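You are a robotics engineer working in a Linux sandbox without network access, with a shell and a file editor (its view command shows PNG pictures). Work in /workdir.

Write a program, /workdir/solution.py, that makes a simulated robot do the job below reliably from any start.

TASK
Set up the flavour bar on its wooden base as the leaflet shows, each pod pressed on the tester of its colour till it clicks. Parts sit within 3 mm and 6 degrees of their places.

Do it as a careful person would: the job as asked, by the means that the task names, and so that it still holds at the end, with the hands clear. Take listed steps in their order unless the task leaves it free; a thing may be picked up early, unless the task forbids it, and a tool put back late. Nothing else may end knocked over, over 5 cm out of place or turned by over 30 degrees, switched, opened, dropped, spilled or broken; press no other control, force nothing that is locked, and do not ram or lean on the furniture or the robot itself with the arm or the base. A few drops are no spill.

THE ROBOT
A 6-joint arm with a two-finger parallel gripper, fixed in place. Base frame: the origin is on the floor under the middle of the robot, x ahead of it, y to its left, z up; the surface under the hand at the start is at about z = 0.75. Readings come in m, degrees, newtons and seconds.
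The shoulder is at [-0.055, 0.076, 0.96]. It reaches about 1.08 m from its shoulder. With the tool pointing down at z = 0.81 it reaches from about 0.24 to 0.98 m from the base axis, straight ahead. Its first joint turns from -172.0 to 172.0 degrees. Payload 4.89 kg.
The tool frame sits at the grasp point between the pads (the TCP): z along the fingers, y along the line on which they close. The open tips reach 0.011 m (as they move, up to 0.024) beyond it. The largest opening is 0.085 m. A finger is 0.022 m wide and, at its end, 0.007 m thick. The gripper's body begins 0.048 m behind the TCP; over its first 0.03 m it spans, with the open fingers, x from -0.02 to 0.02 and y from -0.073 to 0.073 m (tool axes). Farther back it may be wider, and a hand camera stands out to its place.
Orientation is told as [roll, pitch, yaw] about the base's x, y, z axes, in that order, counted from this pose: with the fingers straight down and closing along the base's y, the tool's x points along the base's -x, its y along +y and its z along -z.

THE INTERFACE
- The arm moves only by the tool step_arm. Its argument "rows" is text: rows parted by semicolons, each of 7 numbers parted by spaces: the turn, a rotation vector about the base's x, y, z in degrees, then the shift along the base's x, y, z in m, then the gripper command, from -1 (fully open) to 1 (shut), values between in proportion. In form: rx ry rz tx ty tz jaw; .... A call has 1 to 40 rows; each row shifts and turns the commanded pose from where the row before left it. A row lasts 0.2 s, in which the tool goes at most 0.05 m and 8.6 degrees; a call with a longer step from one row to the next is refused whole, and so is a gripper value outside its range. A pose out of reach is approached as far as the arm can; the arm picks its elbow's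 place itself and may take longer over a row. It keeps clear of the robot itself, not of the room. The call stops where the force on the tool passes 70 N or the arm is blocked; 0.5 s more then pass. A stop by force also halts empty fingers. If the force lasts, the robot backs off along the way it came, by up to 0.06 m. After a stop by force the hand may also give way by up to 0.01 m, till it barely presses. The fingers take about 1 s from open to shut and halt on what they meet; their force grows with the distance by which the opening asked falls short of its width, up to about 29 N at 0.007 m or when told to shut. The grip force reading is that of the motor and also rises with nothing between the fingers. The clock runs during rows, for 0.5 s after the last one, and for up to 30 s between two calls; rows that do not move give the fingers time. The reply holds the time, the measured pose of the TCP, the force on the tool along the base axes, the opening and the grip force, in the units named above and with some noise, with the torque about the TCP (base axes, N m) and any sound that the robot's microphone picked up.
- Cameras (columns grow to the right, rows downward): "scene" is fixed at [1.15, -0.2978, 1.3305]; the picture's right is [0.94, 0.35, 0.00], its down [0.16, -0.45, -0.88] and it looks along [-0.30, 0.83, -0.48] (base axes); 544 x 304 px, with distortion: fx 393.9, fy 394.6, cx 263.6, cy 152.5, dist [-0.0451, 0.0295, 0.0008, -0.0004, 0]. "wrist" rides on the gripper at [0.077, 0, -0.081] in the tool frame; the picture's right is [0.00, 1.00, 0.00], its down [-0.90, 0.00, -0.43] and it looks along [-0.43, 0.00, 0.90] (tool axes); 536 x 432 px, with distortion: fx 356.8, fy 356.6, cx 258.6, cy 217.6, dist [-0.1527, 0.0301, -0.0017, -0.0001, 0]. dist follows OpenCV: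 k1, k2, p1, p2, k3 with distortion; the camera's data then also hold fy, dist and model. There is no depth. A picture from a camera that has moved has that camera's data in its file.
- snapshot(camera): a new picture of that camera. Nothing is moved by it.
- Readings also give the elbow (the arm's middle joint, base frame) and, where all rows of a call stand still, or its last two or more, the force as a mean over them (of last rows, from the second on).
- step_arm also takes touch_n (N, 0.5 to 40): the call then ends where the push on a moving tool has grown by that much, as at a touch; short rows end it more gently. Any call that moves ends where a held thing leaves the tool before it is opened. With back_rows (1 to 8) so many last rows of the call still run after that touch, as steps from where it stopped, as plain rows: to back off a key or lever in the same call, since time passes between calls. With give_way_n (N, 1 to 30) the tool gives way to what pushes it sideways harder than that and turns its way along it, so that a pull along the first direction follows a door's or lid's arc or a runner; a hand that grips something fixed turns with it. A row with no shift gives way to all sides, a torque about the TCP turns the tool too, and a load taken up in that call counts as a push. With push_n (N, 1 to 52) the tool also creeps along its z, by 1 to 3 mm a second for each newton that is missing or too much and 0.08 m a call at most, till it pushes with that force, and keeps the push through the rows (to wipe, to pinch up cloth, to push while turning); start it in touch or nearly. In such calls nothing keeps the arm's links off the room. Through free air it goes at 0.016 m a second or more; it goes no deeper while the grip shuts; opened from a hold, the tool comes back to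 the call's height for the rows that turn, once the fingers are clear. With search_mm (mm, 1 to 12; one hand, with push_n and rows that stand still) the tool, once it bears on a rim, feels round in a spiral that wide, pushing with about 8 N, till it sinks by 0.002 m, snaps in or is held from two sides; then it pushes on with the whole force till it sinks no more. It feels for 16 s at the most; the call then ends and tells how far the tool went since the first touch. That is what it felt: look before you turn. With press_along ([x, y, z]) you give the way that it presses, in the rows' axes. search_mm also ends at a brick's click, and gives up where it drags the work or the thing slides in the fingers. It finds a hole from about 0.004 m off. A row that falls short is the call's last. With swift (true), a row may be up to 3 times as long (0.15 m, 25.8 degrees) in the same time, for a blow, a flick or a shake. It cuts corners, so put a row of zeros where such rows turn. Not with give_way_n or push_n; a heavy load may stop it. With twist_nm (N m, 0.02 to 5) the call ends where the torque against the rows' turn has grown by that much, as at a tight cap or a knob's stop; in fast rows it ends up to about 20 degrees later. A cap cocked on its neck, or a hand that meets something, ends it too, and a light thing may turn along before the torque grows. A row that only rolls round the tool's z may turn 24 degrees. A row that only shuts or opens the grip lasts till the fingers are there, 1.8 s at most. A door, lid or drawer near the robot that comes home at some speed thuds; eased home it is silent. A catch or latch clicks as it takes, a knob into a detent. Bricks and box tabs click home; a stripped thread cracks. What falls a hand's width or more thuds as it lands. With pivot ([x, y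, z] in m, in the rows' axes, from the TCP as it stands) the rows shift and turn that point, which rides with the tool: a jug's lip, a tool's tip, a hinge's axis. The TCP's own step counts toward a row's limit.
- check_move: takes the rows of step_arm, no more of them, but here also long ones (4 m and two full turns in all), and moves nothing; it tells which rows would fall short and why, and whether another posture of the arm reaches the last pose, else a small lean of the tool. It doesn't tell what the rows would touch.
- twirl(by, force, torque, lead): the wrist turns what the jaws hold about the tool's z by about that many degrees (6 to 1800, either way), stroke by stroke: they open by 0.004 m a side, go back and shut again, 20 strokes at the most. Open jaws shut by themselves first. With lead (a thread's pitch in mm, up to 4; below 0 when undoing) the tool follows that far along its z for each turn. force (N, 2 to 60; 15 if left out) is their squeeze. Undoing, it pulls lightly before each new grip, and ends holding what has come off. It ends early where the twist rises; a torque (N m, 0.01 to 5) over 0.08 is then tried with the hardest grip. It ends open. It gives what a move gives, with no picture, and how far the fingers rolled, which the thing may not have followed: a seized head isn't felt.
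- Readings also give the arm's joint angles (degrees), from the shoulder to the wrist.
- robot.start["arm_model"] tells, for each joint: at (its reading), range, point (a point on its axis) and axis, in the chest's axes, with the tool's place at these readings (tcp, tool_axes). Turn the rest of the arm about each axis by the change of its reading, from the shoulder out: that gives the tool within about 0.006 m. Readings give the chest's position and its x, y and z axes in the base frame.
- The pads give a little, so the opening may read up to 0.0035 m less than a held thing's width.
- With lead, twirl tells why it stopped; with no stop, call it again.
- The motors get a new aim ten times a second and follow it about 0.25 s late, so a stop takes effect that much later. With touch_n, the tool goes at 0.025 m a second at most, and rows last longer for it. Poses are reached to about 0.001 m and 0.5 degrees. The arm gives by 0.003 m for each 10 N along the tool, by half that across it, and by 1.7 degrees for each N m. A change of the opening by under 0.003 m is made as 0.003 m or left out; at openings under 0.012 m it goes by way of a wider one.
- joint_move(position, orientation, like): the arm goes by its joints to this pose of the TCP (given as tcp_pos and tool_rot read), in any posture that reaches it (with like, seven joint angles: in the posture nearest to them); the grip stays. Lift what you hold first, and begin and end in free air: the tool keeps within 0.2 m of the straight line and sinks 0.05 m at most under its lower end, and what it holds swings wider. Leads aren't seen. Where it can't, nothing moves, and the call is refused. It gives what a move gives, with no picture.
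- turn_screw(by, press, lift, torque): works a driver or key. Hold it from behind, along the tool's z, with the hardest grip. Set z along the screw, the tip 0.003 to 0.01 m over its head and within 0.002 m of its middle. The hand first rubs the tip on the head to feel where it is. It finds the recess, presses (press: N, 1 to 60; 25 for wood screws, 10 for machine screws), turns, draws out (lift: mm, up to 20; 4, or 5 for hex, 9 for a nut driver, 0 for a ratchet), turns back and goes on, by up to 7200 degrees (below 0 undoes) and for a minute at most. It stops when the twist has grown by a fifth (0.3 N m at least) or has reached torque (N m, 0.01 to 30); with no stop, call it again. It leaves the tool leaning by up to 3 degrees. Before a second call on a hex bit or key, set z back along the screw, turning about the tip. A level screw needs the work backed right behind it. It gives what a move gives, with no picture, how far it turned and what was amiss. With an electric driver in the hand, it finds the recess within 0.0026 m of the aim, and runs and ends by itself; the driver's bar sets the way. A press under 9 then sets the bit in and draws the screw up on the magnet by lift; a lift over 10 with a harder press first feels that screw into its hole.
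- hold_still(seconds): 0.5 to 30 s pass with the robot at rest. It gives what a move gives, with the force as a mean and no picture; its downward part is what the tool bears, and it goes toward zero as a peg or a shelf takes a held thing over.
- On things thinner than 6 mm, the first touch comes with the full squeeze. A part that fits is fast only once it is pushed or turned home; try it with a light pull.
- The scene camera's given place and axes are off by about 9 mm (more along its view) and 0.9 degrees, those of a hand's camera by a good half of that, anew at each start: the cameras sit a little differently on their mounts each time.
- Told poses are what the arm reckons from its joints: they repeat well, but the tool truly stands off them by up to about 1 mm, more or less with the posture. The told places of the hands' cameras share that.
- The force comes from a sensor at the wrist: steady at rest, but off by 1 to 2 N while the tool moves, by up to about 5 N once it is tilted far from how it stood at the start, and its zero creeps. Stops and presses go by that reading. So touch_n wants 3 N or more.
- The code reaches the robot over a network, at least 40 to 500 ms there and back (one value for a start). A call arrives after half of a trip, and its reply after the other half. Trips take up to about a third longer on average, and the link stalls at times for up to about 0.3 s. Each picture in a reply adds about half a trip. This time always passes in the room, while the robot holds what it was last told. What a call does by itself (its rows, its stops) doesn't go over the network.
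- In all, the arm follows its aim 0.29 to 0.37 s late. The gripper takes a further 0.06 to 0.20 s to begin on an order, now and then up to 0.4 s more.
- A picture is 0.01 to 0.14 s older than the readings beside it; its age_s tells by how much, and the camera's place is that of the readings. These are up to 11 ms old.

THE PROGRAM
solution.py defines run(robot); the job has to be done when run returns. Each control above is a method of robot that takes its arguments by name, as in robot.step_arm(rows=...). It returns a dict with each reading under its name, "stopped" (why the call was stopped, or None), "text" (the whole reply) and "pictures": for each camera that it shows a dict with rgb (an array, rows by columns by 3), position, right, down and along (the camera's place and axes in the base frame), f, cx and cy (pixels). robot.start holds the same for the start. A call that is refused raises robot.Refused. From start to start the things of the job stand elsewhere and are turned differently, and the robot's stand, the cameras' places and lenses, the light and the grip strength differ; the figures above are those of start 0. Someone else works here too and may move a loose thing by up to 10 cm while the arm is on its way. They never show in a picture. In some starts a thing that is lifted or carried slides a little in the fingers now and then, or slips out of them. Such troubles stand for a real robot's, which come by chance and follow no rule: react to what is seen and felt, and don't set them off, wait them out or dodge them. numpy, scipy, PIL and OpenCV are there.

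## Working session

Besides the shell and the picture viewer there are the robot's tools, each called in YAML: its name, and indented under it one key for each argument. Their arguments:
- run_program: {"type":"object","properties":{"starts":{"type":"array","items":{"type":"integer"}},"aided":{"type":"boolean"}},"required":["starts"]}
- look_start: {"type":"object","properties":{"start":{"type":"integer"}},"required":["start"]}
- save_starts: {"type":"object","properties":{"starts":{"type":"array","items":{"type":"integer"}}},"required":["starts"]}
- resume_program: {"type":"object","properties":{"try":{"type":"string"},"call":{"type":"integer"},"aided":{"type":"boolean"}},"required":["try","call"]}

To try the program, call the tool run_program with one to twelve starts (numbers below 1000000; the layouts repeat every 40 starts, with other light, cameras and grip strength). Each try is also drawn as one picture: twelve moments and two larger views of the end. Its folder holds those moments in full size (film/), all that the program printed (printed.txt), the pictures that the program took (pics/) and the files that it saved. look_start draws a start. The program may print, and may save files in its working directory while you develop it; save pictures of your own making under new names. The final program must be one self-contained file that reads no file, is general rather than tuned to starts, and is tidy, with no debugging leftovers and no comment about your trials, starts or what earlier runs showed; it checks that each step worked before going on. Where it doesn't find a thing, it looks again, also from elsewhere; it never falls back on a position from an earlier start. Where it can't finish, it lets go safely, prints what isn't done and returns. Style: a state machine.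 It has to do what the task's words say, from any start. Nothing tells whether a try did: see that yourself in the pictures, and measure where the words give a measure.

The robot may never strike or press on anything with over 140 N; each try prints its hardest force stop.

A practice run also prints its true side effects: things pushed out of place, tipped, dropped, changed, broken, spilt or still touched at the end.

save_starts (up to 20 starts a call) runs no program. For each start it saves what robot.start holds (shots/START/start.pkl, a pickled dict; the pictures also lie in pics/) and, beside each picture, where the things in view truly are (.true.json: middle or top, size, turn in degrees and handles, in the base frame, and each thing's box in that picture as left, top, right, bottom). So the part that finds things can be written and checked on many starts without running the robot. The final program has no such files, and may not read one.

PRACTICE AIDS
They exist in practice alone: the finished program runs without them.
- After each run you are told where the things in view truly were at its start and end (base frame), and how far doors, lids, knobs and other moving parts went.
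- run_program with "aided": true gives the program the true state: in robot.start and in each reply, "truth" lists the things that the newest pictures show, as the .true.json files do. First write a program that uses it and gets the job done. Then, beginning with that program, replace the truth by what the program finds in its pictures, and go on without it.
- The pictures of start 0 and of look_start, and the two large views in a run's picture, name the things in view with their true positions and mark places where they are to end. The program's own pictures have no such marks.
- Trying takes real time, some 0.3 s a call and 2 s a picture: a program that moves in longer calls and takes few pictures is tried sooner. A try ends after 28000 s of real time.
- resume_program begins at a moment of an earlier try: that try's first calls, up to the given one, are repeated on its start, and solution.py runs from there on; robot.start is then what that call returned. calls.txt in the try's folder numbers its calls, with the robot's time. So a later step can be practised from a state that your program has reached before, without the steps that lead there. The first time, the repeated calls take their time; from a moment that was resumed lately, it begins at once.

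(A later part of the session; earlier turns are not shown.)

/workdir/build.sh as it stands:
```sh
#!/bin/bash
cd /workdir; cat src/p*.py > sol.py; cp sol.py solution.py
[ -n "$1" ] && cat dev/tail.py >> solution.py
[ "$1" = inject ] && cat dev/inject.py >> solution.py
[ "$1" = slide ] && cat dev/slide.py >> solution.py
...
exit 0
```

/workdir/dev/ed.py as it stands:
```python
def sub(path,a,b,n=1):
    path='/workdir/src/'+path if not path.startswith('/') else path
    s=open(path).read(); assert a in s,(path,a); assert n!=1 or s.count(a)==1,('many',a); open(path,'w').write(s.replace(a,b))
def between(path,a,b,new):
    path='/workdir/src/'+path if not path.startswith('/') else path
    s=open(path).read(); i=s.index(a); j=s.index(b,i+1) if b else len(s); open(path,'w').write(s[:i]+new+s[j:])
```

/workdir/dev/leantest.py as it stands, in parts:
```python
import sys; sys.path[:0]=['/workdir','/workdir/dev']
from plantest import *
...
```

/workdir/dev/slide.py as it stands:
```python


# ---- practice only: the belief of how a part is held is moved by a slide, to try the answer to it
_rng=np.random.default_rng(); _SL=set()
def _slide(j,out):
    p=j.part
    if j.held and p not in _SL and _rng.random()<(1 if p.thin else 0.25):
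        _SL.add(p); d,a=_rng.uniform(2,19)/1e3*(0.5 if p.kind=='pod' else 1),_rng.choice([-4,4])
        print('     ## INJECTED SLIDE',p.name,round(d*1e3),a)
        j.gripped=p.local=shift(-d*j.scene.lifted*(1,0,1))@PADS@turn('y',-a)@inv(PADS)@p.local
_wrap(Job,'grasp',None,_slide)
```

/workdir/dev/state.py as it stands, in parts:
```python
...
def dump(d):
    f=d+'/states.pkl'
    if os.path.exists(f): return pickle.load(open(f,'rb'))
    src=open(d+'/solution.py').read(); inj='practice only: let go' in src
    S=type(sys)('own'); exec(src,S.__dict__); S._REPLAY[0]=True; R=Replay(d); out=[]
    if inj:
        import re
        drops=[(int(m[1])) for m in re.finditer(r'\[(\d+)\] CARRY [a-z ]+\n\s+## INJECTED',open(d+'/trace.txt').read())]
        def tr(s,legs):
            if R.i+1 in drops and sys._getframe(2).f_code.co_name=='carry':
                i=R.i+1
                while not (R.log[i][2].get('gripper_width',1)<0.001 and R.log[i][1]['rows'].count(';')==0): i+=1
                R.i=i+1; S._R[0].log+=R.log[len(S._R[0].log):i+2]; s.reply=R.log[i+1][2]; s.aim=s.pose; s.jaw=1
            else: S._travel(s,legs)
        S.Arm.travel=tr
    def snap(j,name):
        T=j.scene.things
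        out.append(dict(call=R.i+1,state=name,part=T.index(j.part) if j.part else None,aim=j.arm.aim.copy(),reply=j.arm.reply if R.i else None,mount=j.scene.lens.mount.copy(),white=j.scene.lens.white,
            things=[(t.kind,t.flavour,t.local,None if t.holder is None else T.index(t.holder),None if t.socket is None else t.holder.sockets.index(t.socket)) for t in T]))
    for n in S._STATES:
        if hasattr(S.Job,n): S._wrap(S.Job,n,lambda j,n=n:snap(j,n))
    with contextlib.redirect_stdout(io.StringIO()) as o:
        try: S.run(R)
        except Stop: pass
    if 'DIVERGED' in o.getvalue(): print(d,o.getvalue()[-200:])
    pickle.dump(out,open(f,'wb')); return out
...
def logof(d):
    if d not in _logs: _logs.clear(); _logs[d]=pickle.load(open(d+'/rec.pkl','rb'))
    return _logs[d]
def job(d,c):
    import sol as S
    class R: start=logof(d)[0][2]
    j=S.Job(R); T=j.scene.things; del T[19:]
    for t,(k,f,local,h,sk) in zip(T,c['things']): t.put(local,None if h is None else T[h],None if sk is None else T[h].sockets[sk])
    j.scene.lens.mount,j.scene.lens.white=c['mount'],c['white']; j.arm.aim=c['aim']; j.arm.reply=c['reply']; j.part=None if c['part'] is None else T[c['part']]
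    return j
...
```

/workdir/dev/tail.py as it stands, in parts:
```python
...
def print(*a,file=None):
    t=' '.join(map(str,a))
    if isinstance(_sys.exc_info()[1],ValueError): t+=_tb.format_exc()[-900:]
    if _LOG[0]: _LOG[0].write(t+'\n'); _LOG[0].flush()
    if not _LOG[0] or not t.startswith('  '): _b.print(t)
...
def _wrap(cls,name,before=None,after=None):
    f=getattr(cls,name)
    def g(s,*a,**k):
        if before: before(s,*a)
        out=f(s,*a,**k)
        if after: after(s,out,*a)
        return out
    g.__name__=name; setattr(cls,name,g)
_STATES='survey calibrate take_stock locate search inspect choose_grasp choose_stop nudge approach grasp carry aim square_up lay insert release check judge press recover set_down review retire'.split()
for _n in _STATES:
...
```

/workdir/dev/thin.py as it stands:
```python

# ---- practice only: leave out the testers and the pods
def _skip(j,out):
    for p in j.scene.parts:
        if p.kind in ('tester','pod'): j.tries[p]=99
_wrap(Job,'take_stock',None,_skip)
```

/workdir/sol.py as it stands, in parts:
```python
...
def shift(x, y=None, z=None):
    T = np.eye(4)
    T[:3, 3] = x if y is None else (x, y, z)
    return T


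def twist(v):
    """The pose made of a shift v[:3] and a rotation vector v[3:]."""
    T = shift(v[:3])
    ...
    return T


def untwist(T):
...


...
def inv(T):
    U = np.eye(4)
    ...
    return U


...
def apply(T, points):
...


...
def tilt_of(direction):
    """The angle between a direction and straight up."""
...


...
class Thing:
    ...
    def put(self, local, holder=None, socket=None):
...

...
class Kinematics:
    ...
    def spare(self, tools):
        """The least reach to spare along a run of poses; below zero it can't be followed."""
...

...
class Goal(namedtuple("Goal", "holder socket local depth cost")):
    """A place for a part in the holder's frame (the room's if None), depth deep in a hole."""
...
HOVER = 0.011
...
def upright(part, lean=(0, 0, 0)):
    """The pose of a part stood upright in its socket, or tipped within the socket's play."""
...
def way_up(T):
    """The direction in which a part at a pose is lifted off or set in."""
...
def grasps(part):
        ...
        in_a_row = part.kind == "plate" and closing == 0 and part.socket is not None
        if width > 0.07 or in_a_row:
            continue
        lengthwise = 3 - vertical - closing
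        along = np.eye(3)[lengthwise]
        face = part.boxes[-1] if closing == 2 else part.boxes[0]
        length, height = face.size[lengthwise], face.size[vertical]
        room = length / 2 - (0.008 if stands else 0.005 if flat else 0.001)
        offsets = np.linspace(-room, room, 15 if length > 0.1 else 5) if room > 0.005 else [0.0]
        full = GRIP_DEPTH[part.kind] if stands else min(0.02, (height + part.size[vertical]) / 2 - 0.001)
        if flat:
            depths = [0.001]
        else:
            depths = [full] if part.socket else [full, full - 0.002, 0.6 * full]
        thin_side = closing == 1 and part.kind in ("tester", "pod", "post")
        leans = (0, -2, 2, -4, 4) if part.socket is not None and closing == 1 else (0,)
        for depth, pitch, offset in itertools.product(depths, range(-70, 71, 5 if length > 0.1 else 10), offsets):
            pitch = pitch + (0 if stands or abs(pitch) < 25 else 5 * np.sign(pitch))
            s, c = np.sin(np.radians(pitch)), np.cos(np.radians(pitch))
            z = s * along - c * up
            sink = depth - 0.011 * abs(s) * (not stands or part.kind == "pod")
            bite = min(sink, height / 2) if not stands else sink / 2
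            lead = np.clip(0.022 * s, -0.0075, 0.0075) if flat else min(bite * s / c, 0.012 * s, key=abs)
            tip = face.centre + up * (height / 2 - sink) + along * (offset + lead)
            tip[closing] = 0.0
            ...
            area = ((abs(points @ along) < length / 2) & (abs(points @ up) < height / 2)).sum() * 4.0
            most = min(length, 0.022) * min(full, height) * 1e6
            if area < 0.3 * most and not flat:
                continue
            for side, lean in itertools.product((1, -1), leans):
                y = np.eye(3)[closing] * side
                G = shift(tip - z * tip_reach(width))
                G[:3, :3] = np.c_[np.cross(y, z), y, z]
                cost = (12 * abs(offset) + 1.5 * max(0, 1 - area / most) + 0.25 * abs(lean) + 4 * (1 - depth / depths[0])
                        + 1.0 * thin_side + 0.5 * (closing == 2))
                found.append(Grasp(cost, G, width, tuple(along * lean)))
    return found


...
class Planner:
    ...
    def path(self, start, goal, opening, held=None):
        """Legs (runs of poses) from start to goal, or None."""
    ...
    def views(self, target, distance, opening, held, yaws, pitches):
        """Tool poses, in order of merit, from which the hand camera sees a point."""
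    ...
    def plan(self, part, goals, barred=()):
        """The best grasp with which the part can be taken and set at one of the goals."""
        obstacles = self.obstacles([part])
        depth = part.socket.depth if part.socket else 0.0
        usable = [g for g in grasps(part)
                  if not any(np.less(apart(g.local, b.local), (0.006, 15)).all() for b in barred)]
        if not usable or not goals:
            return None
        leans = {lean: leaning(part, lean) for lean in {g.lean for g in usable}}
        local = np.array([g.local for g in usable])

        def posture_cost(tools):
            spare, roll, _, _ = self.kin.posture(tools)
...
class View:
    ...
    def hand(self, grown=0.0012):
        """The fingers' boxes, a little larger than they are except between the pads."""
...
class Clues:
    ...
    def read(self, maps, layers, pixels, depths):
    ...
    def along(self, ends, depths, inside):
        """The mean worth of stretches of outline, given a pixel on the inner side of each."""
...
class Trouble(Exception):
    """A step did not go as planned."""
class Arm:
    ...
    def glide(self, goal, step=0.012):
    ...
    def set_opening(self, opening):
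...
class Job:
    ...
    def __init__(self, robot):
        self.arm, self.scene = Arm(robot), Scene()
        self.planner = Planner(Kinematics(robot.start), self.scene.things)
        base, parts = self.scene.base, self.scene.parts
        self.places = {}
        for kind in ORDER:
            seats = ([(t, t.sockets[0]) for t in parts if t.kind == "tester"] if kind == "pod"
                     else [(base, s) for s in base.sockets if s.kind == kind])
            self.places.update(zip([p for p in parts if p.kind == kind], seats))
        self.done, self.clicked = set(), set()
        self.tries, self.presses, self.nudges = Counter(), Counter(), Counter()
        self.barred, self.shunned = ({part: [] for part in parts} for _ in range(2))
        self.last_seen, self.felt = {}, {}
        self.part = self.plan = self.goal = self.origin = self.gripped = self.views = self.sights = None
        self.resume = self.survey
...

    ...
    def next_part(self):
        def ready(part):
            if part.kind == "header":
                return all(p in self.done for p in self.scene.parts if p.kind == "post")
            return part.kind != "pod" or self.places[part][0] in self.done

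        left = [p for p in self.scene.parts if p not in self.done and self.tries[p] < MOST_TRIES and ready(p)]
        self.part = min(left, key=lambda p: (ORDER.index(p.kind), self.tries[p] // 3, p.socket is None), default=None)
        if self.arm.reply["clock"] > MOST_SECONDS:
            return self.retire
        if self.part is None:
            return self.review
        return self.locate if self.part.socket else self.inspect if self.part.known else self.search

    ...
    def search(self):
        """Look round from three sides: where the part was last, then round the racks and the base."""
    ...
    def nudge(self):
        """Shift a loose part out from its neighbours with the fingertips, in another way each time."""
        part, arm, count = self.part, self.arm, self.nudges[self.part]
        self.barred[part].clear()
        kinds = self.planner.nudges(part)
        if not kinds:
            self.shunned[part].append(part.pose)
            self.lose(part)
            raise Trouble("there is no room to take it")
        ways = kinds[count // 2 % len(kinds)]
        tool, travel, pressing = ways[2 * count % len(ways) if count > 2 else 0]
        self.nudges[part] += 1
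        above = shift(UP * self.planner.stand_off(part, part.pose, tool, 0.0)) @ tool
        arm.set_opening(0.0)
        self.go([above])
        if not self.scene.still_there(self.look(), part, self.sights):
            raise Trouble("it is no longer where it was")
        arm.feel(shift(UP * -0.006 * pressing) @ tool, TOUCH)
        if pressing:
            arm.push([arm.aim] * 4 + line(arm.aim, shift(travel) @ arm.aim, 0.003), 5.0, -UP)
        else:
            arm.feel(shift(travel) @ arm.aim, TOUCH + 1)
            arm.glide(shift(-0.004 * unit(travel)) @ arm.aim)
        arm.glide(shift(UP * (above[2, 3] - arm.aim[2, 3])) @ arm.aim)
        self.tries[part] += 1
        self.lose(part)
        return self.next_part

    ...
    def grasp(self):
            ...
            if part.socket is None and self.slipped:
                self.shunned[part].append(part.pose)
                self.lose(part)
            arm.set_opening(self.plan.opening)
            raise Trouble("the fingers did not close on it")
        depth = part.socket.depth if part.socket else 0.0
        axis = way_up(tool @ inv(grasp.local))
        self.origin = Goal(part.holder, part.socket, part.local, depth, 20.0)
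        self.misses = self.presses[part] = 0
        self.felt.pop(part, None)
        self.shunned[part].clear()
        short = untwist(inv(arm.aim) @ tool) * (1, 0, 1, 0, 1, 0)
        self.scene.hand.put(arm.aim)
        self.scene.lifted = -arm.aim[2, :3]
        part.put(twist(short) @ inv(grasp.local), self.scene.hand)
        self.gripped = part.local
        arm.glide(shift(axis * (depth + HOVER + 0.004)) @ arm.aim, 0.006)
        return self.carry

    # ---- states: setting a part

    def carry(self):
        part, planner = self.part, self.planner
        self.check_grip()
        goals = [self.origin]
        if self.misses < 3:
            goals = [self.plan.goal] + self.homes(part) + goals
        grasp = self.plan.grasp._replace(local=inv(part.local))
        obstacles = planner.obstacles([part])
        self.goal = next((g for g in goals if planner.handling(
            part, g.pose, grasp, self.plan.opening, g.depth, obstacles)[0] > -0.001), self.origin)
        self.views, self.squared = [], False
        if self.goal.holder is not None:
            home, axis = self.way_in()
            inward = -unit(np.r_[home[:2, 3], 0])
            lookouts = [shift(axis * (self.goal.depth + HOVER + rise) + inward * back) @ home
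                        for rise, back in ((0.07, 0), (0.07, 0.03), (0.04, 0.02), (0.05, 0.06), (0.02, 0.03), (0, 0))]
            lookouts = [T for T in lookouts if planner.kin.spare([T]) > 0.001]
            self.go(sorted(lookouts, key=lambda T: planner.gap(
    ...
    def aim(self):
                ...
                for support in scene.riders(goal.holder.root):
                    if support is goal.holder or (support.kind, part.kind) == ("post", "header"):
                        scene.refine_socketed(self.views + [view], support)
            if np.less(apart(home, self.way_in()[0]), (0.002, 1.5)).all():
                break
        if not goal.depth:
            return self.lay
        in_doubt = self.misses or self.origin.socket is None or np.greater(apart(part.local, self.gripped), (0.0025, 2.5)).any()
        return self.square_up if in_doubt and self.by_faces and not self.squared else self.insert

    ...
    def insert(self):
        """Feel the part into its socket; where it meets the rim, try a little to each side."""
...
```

run_program:
  starts: [21,25,50]
  aided: true

```text
start 21: the program ran to its end; ended at 352 s after 258 calls; force stops 0; side effects: none; picture: runs/023_start21/film.png
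truly, at the start (base frame, m): flavour bar base middle [0.789, 0.469, 0.765], turned 130.0 degrees; tobacco plate middle [0.923, 0.228, 0.78], turned -49.0 degrees; tobacco tester middle [0.605, 0.671, 0.796], turned -45.0 degrees; menthol plate middle [0.863, 0.297, 0.78], turned -49.0 degrees; menthol tester middle [0.67, 0.606, 0.796], turned -45.0 degrees; vanilla plate middle [0.954, 0.194, 0.78], turned -49.0 degrees; vanilla tester middle [0.572, 0.703, 0.796], turned -45.0 degrees; cherry plate middle [0.893, 0.263, 0.78], turned -49.0 degrees; cherry tester middle [0.638, 0.638, 0.796], turned -45.0 degrees; grooved post middle [0.917, 0.313, 0.834], turned -49.0 degrees; grooved post middle [0.976, 0.245, 0.834], turned -49.0 degrees; header board middle [0.991, 0.318, 0.788], turned -49.0 degrees; tobacco pod middle [0.531, 0.589, 0.756], turned 45.0 degrees; menthol pod middle [0.594, 0.521, 0.756], turned -120.0 degrees; vanilla pod middle [0.558, 0.623, 0.781], turned -45.0 degrees; cherry pod middle [0.473, 0.636, 0.756], turned 103.0 degrees
truly, at the end (base frame, m): flavour bar base middle [0.789, 0.469, 0.765], turned 130.0 degrees; tobacco plate middle [0.914, 0.219, 0.78], turned -52.0 degrees; tobacco tester middle [0.605, 0.671, 0.796], turned -45.0 degrees; menthol plate middle [0.858, 0.292, 0.78], turned -52.0 degrees; menthol tester middle [0.67, 0.606, 0.796], turned -45.0 degrees; vanilla plate middle [0.943, 0.183, 0.78], turned -52.0 degrees; vanilla tester middle [0.572, 0.703, 0.796], turned -45.0 degrees; cherry plate middle [0.886, 0.256, 0.78], turned -53.0 degrees; cherry tester middle [0.638, 0.638, 0.796], turned -45.0 degrees; grooved post middle [0.913, 0.304, 0.834], turned -52.0 degrees; grooved post middle [0.968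, 0.233, 0.834], turned -52.0 degrees; header board middle [0.987, 0.305, 0.788], turned -52.0 degrees; tobacco pod middle [0.531, 0.589, 0.756], turned 45.0 degrees; menthol pod middle [0.594, 0.521, 0.756], turned -120.0 degrees; vanilla pod middle [0.558, 0.623, 0.781], turned -45.0 degrees; cherry pod middle [0.473, 0.636, 0.756], turned 103.0 degrees
(2.3, 'plain') [-0.3, -0.2, -0.8, -0.2]
(3, 'give') [-0.5, 0.2, -0.4, -0.4]
(3, 'plain') [-0.4, -0.1, -0.9, -1.3]
(3, 'slow') [-0.5, -0.8, -1.3, -0.9]
(4, 'give') [-4.1, -1.0, -0.6, 0.5]
(4, 'plain') [-3.7, -3.6, 0.1, -4.5]
The flavour bar is set up.
calls 259 pics 33 cpu 10 clock 352.0

start 25: the program ran to its end; ended at 188 s after 112 calls; force stops 0; side effects: none; picture: runs/023_start25/film.png
truly, at the start (base frame, m): flavour bar base middle [0.781, 0.483, 0.765], turned -161.0 degrees; tobacco plate middle [0.928, 0.235, 0.78], turned -45.0 degrees; tobacco tester middle [0.605, 0.671, 0.796], turned -45.0 degrees; menthol plate middle [0.863, 0.3, 0.78], turned -45.0 degrees; menthol tester middle [0.67, 0.606, 0.796], turned -45.0 degrees; vanilla plate middle [0.96, 0.203, 0.78], turned -45.0 degrees; vanilla tester middle [0.572, 0.703, 0.796], turned -45.0 degrees; cherry plate middle [0.895, 0.268, 0.78], turned -45.0 degrees; cherry tester middle [0.638, 0.638, 0.796], turned -45.0 degrees; grooved post middle [0.916, 0.319, 0.834], turned -45.0 degrees; grooved post middle [0.979, 0.256, 0.834], turned -45.0 degrees; header board middle [0.989, 0.329, 0.788], turned -45.0 degrees; tobacco pod middle [0.628, 0.508, 0.759], turned 115.0 degrees; menthol pod middle [0.59, 0.591, 0.781], turned -45.0 degrees; vanilla pod middle [0.558, 0.623, 0.781], turned -45.0 degrees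; cherry pod middle [0.527, 0.579, 0.756], turned 168.0 degrees
truly, at the end (base frame, m): flavour bar base middle [0.781, 0.483, 0.765], turned -161.0 degrees; tobacco plate middle [0.93, 0.234, 0.78], turned -43.0 degrees; tobacco tester middle [0.605, 0.671, 0.796], turned -45.0 degrees; menthol plate middle [0.863, 0.297, 0.78], turned -43.0 degrees; menthol tester middle [0.67, 0.606, 0.796], turned -45.0 degrees; vanilla plate middle [0.964, 0.203, 0.78], turned -43.0 degrees; vanilla tester middle [0.572, 0.703, 0.796], turned -45.0 degrees; cherry plate middle [0.897, 0.265, 0.78], turned -43.0 degrees; cherry tester middle [0.638, 0.638, 0.796], turned -45.0 degrees; grooved post middle [0.916, 0.317, 0.834], turned -43.0 degrees; grooved post middle [0.982, 0.256, 0.834], turned -42.0 degrees; header board middle [0.988, 0.33, 0.788], turned -43.0 degrees; tobacco pod middle [0.628, 0.508, 0.759], turned 115.0 degrees; menthol pod middle [0.59, 0.591, 0.781], turned -45.0 degrees; vanilla pod middle [0.558, 0.623, 0.781], turned -45.0 degrees; cherry pod middle [0.527, 0.579, 0.756], turned 168.0 degrees
trouble a pose was out of reach
(2.3, 'plain') [-1.0]
(3, 'give') [-0.5]
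(3, 'plain') [-0.3, -0.9]
(3, 'slow') [-1.0]
(4, 'give') [-4.5, -0.9]
(4, 'plain') [0.3, -0.2]
The flavour bar is set up.
calls 113 pics 19 cpu 7 clock 188.2

start 50: the program ran to its end; ended at 412 s after 258 calls; force stops 0; side effects: none; picture: runs/023_start50/film.png
truly, at the start (base frame, m): flavour bar base middle [0.72, 0.344, 0.764], turned -76.0 degrees; tobacco plate middle [0.928, 0.164, 0.78], turned -45.0 degrees; tobacco tester middle [0.605, 0.6, 0.796], turned -45.0 degrees; menthol plate middle [0.863, 0.229, 0.78], turned -45.0 degrees; menthol tester middle [0.67, 0.535, 0.796], turned -45.0 degrees; vanilla plate middle [0.96, 0.132, 0.78], turned -45.0 degrees; vanilla tester middle [0.573, 0.632, 0.796], turned -45.0 degrees; cherry plate middle [0.895, 0.197, 0.78], turned -45.0 degrees; cherry tester middle [0.638, 0.567, 0.796], turned -45.0 degrees; grooved post middle [0.916, 0.249, 0.834], turned -45.0 degrees; grooved post middle [0.979, 0.185, 0.834], turned -45.0 degrees; header board middle [0.989, 0.258, 0.788], turned -45.0 degrees; tobacco pod middle [0.623, 0.487, 0.781], turned -45.0 degrees; menthol pod middle [0.534, 0.507, 0.756], turned 140.0 degrees; vanilla pod middle [0.558, 0.552, 0.781], turned -45.0 degrees; cherry pod middle [0.729, 0.551, 0.759], turned 26.0 degrees
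truly, at the end (base frame, m): flavour bar base middle [0.72, 0.344, 0.764], turned -76.0 degrees; tobacco plate middle [0.925, 0.157, 0.78], turned -45.0 degrees; tobacco tester middle [0.605, 0.6, 0.796], turned -45.0 degrees; menthol plate middle [0.861, 0.222, 0.78], turned -45.0 degrees; menthol tester middle [0.67, 0.535, 0.796], turned -45.0 degrees; vanilla plate middle [0.959, 0.124, 0.78], turned -45.0 degrees; vanilla tester middle [0.573, 0.632, 0.796], turned -45.0 degrees; cherry plate middle [0.893, 0.19, 0.78], turned -45.0 degrees; cherry tester middle [0.638, 0.567, 0.796], turned -45.0 degrees; grooved post middle [0.978, 0.178, 0.834], turned -44.0 degrees; header board middle [0.987, 0.251, 0.788], turned -45.0 degrees; tobacco pod middle [0.623, 0.487, 0.781], turned -45.0 degrees; menthol pod middle [0.534, 0.507, 0.756], turned 140.0 degrees; vanilla pod middle [0.558, 0.552, 0.781], turned -45.0 degrees; cherry pod middle [0.729, 0.551, 0.759], turned 26.0 degrees; sign holder middle [0.949, 0.212, 0.762], turned -45.0 degrees
(2.3, 'plain') [-0.9, -1.1, -1.0, -0.7]
(3, 'give') [-0.2, -0.7, -0.7, -1.3]
(3, 'plain') [-0.9, 0.4, -0.9, -0.1]
(3, 'slow') [-0.6, -1.3, -0.6, -1.1]
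(4, 'give') [-0.3, -0.8, -1.2, -0.7]
(4, 'plain') [-0.6, -1.0, -4.2, -0.1]
The flavour bar is set up.
calls 259 pics 33 cpu 10 clock 412.0
```

```bash
cd /workdir && export OMP_NUM_THREADS=1; python3 - <<'E'
import sys; sys.path.insert(0,'dev')
from ed import *
sub('p2_plan.py','''        leans = (0, -2, 2, -4, 4) if part.socket is not None and closing == 1 else (0,)
''','''        leans = (0, -2, 2, -3, 3) + (-4, 4) * (part.kind == "header") if part.socket and closing == 1 else (0,)
''')
sub('p2_plan.py','15 if length > 0.1 else 5) if room','15 if length > 0.1 else 9 if part.socket else 5) if room')
sub('p2_plan.py','+ 0.25 * abs(lean) +','+ 0.1 * lean ** 2 +')
sub('p6_job.py','''        arm.set_opening(0.0)
        if flat:
            arm.aim = arm.pose
''','''        unladen = arm.reply["contact_force"][2]
        arm.set_opening(0.0)
        if flat:
            arm.aim = arm.pose
''')
between('p6_job.py','''        depth = part.socket.depth if part.socket else 0.0
        axis = way_up(tool @ inv(grasp.local))''','''    # ---- states: setting a part''','''        self.misses = self.presses[part] = 0
        self.felt.pop(part, None)
        self.shunned[part].clear()
        self.gripped = twist(untwist(inv(arm.aim) @ tool) * (1, 0, 1, 0, 1, 0)) @ inv(grasp.local)
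        self.origin = Goal(part.holder, part.socket, part.local, part.socket.depth if part.socket else 0.0, 20.0)
        return self.lift

    def lift(self):
        """Lift the part; out of a socket first only a little, as it may bind there and take its holder along."""
        part, arm, grasp = self.part, self.arm, self.plan.grasp
        if part.socket is not None and tilt_of(part.local[:3, 2]) > 2.5:
            righted = upright(part, grasp.lean) @ inv(self.gripped)
            if self.planner.kin.spare([righted]) > 0.001:
                arm.glide(righted, 0.004)
        start = arm.aim
        axis = way_up(start @ self.gripped)
        if part.socket is not None:
            arm.glide(shift(axis * 0.007) @ start, 0.004)
            if arm.reply["contact_force"][2] < self.unladen - 2.8:
                arm.glide(start, 0.003)
                arm.set_opening(self.plan.opening)
                self.barred[part].append(grasp)
                raise Trouble("it binds in its socket")
        self.scene.hand.put(arm.aim)
        self.scene.lifted = -arm.aim[2, :3]
        part.put(self.gripped, self.scene.hand)
        arm.glide(shift(axis * (self.origin.depth + HOVER + 0.004)) @ start, 0.006)
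        return self.carry

''')
sub('p6_job.py','        unladen = arm.reply','        self.unladen = arm.reply[XX]')
sub('p6_job.py','arm.reply[XX]','arm.reply')
sub('p6_job.py','self.misses, self.squared, self.reviewed = 0, False, False','self.misses, self.unladen, self.squared, self.reviewed = 0, 0.0, False, False')
sub('/workdir/dev/tail.py','approach grasp carry','approach grasp lift carry')
sub('/workdir/dev/slide.py',"_wrap(Job,'grasp',","_wrap(Job,'lift',")
E
cat dev/inject.py | head -30; ./build.sh; (python3 dev/plantest.py 0 8 10 21 > /tmp/l1 & python3 dev/plantest.py 25 31 6 36 > /tmp/l2; wait); cat /tmp/l1 /tmp/l2
cat > dev/sq.py <<'E'
"""sq.py RUNDIRS: truth of the held flat part at the look after squaring, against the belief"""
import sys; sys.path[:0]=['/workdir','/workdir/dev']
from state import *
import sol as S,re
np.set_printoptions(suppress=True,precision=1,linewidth=200)
for d in sys.argv[1:]:
    st=dump(d); log=logof(d); L=open(d+'/trace.txt').read()
    for a,b,c in zip(st,st[1:],st[2:]):
        if a['state']!='square_up' or b['state']!='aim': continue
        j=job(d,b); i=b['call']-1; p=j.part; j.scene.hand.put(views(j,d,i,1)[0].tool)
        t=[t for t in log[i][2]['truth'] if t['name'] in(p.name,p.name+' board')]
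        m=re.search(r'\[%d\] SQUARE_UP.*?push 20.0 moved (\[.*?\]) F (\[.*?\]).*?fit [a-z ]+ (\S+ n\d+ \[.*?\])'%a['call'],L,re.S)
        print(d[-7:],a['call'],p.name[:9],'true tilt',t and t[0]['tilt'],'err',t and S.apply(S.inv(p.pose),t[0]['centre'])*1e3,'|',m[1],m[2],m[3])
E
python3 dev/sq.py runs/021_start{0,3,8,21,36,50,54}
```

```text
# ---- practice only: let go of some parts on the way, to try the recovery
_rng=np.random.default_rng(); _TODROP=[None]
_travel=Arm.travel
def _dropping(s,legs):
    j=_J[0]; fr=_sys._getframe(2).f_code.co_name
    if _TODROP[0] is None:
        P=j.scene.parts; _TODROP[0]={P[k]:'carry' if _rng.random()<0.75 else 'aim' for k in _PICK(_rng)}
    if _REPLAY[0] or _TODROP[0].get(j.held)!=fr: return _travel(s,legs)
    del _TODROP[0][j.held]; poses=[T for leg in legs for T in leg[1:]]; k=int(_rng.integers(0,len(poses)))
    print('     ## INJECTED DROP',j.held.name,k,len(poses))
    if k: s.follow(poses[:k])
    a=_rng.uniform(0,360); T=shift(poses[k][:3,3]+UP*0.01)@twist(np.r_[0,0,0,9*np.cos(a),9*np.sin(a),0])@shift(-poses[k][:3,3])@poses[k]
    s.follow(line(s.aim,T if j.planner.kin.spare([T])>0.002 else poses[k],0.04)[1:])
    s.jaw=1-2*(j.plan.opening)/MAX_OPENING; s.follow([s.aim]*2); s.follow(line(s.aim,shift(-0.012,-0.008,0.035)@s.aim)[1:]); s.set_opening(0.0)
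    raise Trouble('the held thing left the tool')
Arm.travel=_dropping
def _PICK(r): return [r.integers(4),4+r.integers(4),8+r.integers(4),12+r.integers(2),14]
0 14s tpod:19/70(6) |mpod:10/0T(10) 54/35(4) |cpod:10/10T(14) 54/35R(10) 0/0(2) |ppos:30/29(3) |hhea:25/25(5) 
8 12s vpod:0/0T(9) 54/35(4) |cpod:10/10T(10) 54/35(4) |hhea:25/25(3) 
10 8s mpod:44/45(7) |cpod:0/0T(9) 54/35(4) 
21 14s tpla:19/19F(4) |tpod:0/0T(9) 54/35(4) |mpod:0/0T(9) 54/35(4) |cpod:0/0T(8) 54/35(4) |hhea:30/29(5) 
25 13s tpla:10/10F(3) |vpla:3/0(3) |tpod:9/0T(15) 54/35R(10) 10/10(3) |cpod:0/0T(9) 54/35(4) |hhea:35/35F(8) 
31 12s vpla:3/0(3) |tpod:0/0T(9) 54/35(4) |cpod:0/0T(10) 54/35(4) |hhea:30/29F(7) 
6 16s tpla:10/10F(3) |tpod:0/0T(14) 54/35R(10) 10/10(3) |vpod:10/10T(10) 54/35(4) |cpod:10/10T(9) 54/35(4) |hhea:20/19F(5) 
36 13s mpod:0/0T(9) 54/35(4) |cpod:0/0T(9) 54/35(4) |hhea:10/10(4) 
_start0 33 tobacco p true tilt 6 err [-1.8  0.5  1.1] | [-0.2 -0.9 -0.3] [-5.8, -3.7, 19.3] 0.71 n35 [-0.2  0.1 -0.  -0.   0.  -0. ]
_start0 76 menthol p true tilt 5 err [-1.2  0.2  0.8] | [-0.1  0.  -0.3] [-5.5, -3.2, 18.9] 0.61 n35 [-0.8  0.3 -0.1  0.   0.  -0. ]
_start0 110 vanilla p true tilt 0 err [-0.2  0.5 -1.3] | [ 1.5  1.  -2.4] [2.8, 3.1, 18.8] 1.00 n49 [-1.3 -0.1 -0.4 -0.  -0.1  0. ]
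_start0 140 cherry pl true tilt 7 err [ 0.3  0.5 -3.1] | [ 1.7  0.7 -2.7] [3.3, 1.3, 16.0] 0.48 n51 [-0.   0.4  0.  -0.   0.  -0. ]
_start0 313 header true tilt 3 err [ 1.7 -1.   3.9] | [-0.1  1.2 -0.1] [-1.2, -5.4, 20.4] 0.68 n65 [-0.2 -0.6 -0.2 -0.  -0.2  0.2]
_start0 332 header true tilt 16 err [ 1.4 -0.3 20. ] | [-0.6  0.3 -0. ] [-2.1, -5.5, 20.8] 0.61 n66 [ 0.5 -0.2  0.2  0.   0.2  0.1]
_start0 350 header true tilt 12 err [ 2.  -0.  14.2] | [ 0.9  0.4 -0. ] [-1.4, -4.9, 20.6] 0.67 n69 [ 0.4 -0.4  0.2  0.   0.2  0.1]
_start0 402 header true tilt 0 err [-0.7  0.5 -0.3] | [ 0.7  0.5 -0.2] [-1.4, -4.3, 19.9] 1.00 n21 [-0.2 -0.5 -0.   0.1 -0.   0.1]
_start3 31 tobacco p true tilt 4 err [ 1.5  0.8 -0.2] | [ 0.5 -0.   0. ] [-4.4, -0.8, 21.0] 0.54 n23 [ 2.6  0.2  0.3  0.  -0.  -0. ]
_start3 77 menthol p true tilt 3 err [ 3.4  0.3 -1. ] | [ 0.4 -0.3 -0. ] [-4.0, -1.1, 21.0] 0.37 n24 [ 1.2 -0.   0.3 -0.  -0.  -0. ]
_start3 125 menthol p true tilt 3 err [ 3.3  0.6 -0.4] | [ 0.1 -0.1 -0. ] [-4.3, -1.1, 21.0] 0.59 n24 [ 3.4  0.4  0.4  0.  -0.  -0. ]
_start3 175 menthol p true tilt 4 err [3.4 0.5 0.7] | [0.2 0.1 0. ] [-3.9, -1.6, 20.8] 0.51 n27 [ 1.8  0.3  0.4 -0.   0.2 -0. ]
_start3 223 menthol p true tilt 3 err [-0.4 -0.8 -0.5] | [ 0.4 -0.1 -0. ] [-3.0, -1.2, 19.6] 0.90 n24 [ 2.3  0.1  0.7  0.  -0.1 -0. ]
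_start3 250 vanilla p true tilt 5 err [0.1 0.3 0.9] | [-0.7  0.6 -1. ] [-4.1, -0.7, 18.9] 0.54 n32 [ 2.4  0.2  0.1 -0.  -0.1 -0. ]
_start3 386 menthol p true tilt 1 err [-0.  -0.1 -0.8] | [ 0.2  0.1 -0.4] [-3.9, -1.6, 19.6] 0.62 n26 [ 0.8  0.1  0.1 -0.  -0.  -0. ]
_start3 478 header true tilt 1 err [-0.3  0.7 -0.3] | [-0.5  1.5 -9.5] [-4.8, 1.5, 12.0] 0.33 n34 [ 0.   0.6  0.  -0.1  0.  -0.1]
_start8 31 tobacco p true tilt 4 err [ 1.  -0.8 -1.4] | [ 0.7  0.3 -0.1] [-1.9, -2.8, 20.4] 0.47 n26 [ 0.8  0.   0.3 -0.  -0.  -0. ]
_start8 65 menthol p true tilt 3 err [ 0.4 -0.4 -1.4] | [-0.4  0.8 -1. ] [-1.9, 0.3, 17.8] 0.85 n36 [-1.  -0.7 -0.1  0.   0.   0.1]
_start8 93 vanilla p true tilt 4 err [-1.3 -0.1 -0.7] | [ 0.7  0.2 -0. ] [-5.4, -1.2, 18.8] 0.67 n32 [-0.7 -0.6 -0.1  0.  -0.   0. ]
_start8 136 cherry pl true tilt 3 err [-0.9 -0.1 -1.8] | [-0.   0.1  0. ] [-5.3, -1.4, 19.9] 0.65 n32 [-1.1 -0.1 -0.1  0.  -0.   0. ]
_start8 242 header true tilt 0 err [-0.1 -0.4 -2.8] | [ 0.6  0.1 -0.1] [1.0, -2.9, 19.6] 0.58 n50 [ 0.1 -0.3 -0.  -0.   0.   0.1]
start21 31 tobacco p true tilt 5 err [-0.3 -1.  -0.1] | [-0.   0.4 -0.4] [-3.4, -2.5, 19.4] 0.35 n39 [-0.3 -0.1 -0.1  0.   0.   0. ]
start21 75 menthol p true tilt 4 err [-0.8 -0.2 -0.7] | [ 0.2 -0.6 -0. ] [-2.9, -2.6, 20.5] 1.00 n13 [ 2.2  0.1  0.2  0.   0.1 -0. ]
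start21 109 vanilla p true tilt 20 err [4.  0.  3.5] | [-0.   0.4 -0.2] [-2.7, -0.4, 19.7] 0.30 n49 [-0.2  0.4 -0.  -0.  -0.  -0. ]
start21 567 vanilla p true tilt 0 err [ 0.7 -0.5 -0.7] | [ 0.6  0.2 -0. ] [-3.7, -5.3, 19.9] 1.00 n27 [-0.4 -0.7 -0.6 -0.  -0.1  0.1]
start21 615 vanilla p true tilt 0 err [-0.1  0.1 -1.5] | [-0.2 -0.1 -0. ] [-3.3, -5.1, 19.7] 1.00 n27 [-0.9  0.2 -0.5 -0.  -0.  -0. ]
start36 33 tobacco p true tilt 1 err [-0.5  0.4  0.1] | [ 1.2  0.7 -2.4] [0.4, 1.0, 17.7] 0.95 n32 [-0.7 -0.1  0.1  0.   0.  -0. ]
start36 61 menthol p true tilt 3 err [2.  0.5 1.8] | [ 0.8 -0.2 -0.1] [-2.6, -2.4, 19.9] 0.56 n32 [-0.2  0.4  0.   0.  -0.   0. ]
start36 104 vanilla p true tilt 5 err [-0.4  1.5  1.2] | [ 0.  0. -0.] [-3.0, -2.5, 18.9] 0.62 n14 [-2.  -0.1  0.3  0.  -0.1  0. ]
start36 138 cherry pl true tilt 5 err [1.3 1.3 1.3] | [ 0.1 -0.5 -0.1] [-3.2, -2.3, 19.8] 0.84 n16 [-3.1  0.1  0.3 -0.   0.1 -0. ]
start36 209 header true tilt 0 err [-2.6  0.4 -1. ] | [-1.3  2.3 -4.3] [-4.1, 5.4, 15.3] 0.60 n27 [-0.   0.6  0.  -0.1 -0.   0. ]
start50 31 tobacco p true tilt 5 err [-1.1 -0.9  0.7] | [ 0.5  0.8 -0.2] [-3.7, 0.3, 21.2] 0.60 n36 [-1.  -0.  -0.2  0.   0.  -0. ]
start50 64 menthol p true tilt 8 err [-2.  -0.5  1. ] | [ 0.1  0.8 -0.5] [-2.7, -0.1, 20.2] 0.61 n35 [-0.9  0.  -0.2 -0.   0.  -0. ]
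start50 107 vanilla p true tilt 1 err [ 0.4 -0.1 -0.3] | [ 1.2 -1.1 -1.6] [-1.9, -3.8, 17.0] 0.66 n49 [-0.3 -0.6 -0.   0.  -0.   0. ]
start50 267 header true tilt 0 err [-1.4  0.2 -1.8] | [ 1.1 -2.1 -5.3] [0.4, -3.6, 18.1] 0.97 n68 [-0.9 -0.3 -0.  -0.1 -0.3  0.2]
start54 31 tobacco p true tilt 2 err [-0.9  0.6  0.1] | [ 0.5  1.2 -1.5] [0.6, 2.6, 17.0] 0.82 n33 [ 1.3  0.  -0.2 -0.   0.   0. ]
start54 59 menthol p true tilt 1 err [-0.4  0.3  0.4] | [ 0.4  1.1 -2.2] [0.3, 3.0, 18.2] 0.94 n33 [-0.2  0.  -0.  -0.   0.1  0. ]
start54 89 vanilla p true tilt 0 err [ 1.3 -0.9  0. ] | [ 0.6 -0.2 -2.2] [-2.9, -3.2, 16.5] 0.51 n11 [ 1.6 -0.  -0.2 -0.   0.  -0. ]
start54 137 vanilla p true tilt 1 err [-0.6 -0.1  0.3] | [ 0.4  0.3 -0.1] [-3.7, -1.8, 19.4] 1.00 n12 [ 2.2 -0.  -0.3  0.  -0.   0. ]
start54 165 cherry pl true tilt 5 err [ 0.6 -0.4  1.1] | [-0.3 -0.1 -0.1] [-2.9, -0.8, 19.4] 1.00 n25 [-1.6 -0.   0.4  0.   0.1 -0. ]
start54 245 header true tilt 0 err [ 1.1 -0.1 -0.7] | [ 1.6  0.4 -1.5] [0.0, -4.4, 19.6] 0.88 n50 [-0.2 -0.6 -0.  -0.   0.  -0.2]
```

```bash
cd /workdir; ls; wc -l src/*.py solution.py; cat build.sh; ls runs | tail -30
```

```text
build.sh
dev
pics
runs
shots
sol.py
solution.py
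src
start0
v
   285 src/p1_model.py
   371 src/p2_plan.py
   453 src/p3a_vision.py
   231 src/p3x_finder.py
   239 src/p4_scene.py
    81 src/p5_arm.py
   667 src/p6_job.py
  2327 solution.py
  4654 total
#!/bin/bash
cd /workdir; cat src/p*.py > sol.py; cp sol.py solution.py
[ -n "$1" ] && cat dev/tail.py >> solution.py
[ "$1" = inject ] && cat dev/inject.py >> solution.py
[ "$1" = slide ] && cat dev/slide.py >> solution.py
[ "$1" = thin ] && cat dev/slide.py dev/thin.py >> solution.py
exit 0
019_start45
019_start46
019_start47
019_start49
019_start50
019_start51
019_start52
019_start53
019_start54
019_start8
020_start16
020_start21
020_start3
020_start52
020_start54
020_start8
021_start0
021_start21
021_start25
021_start3
021_start36
021_start50
021_start54
021_start8
022_start21
022_start25
022_start50
023_start21
023_start25
023_start50
```

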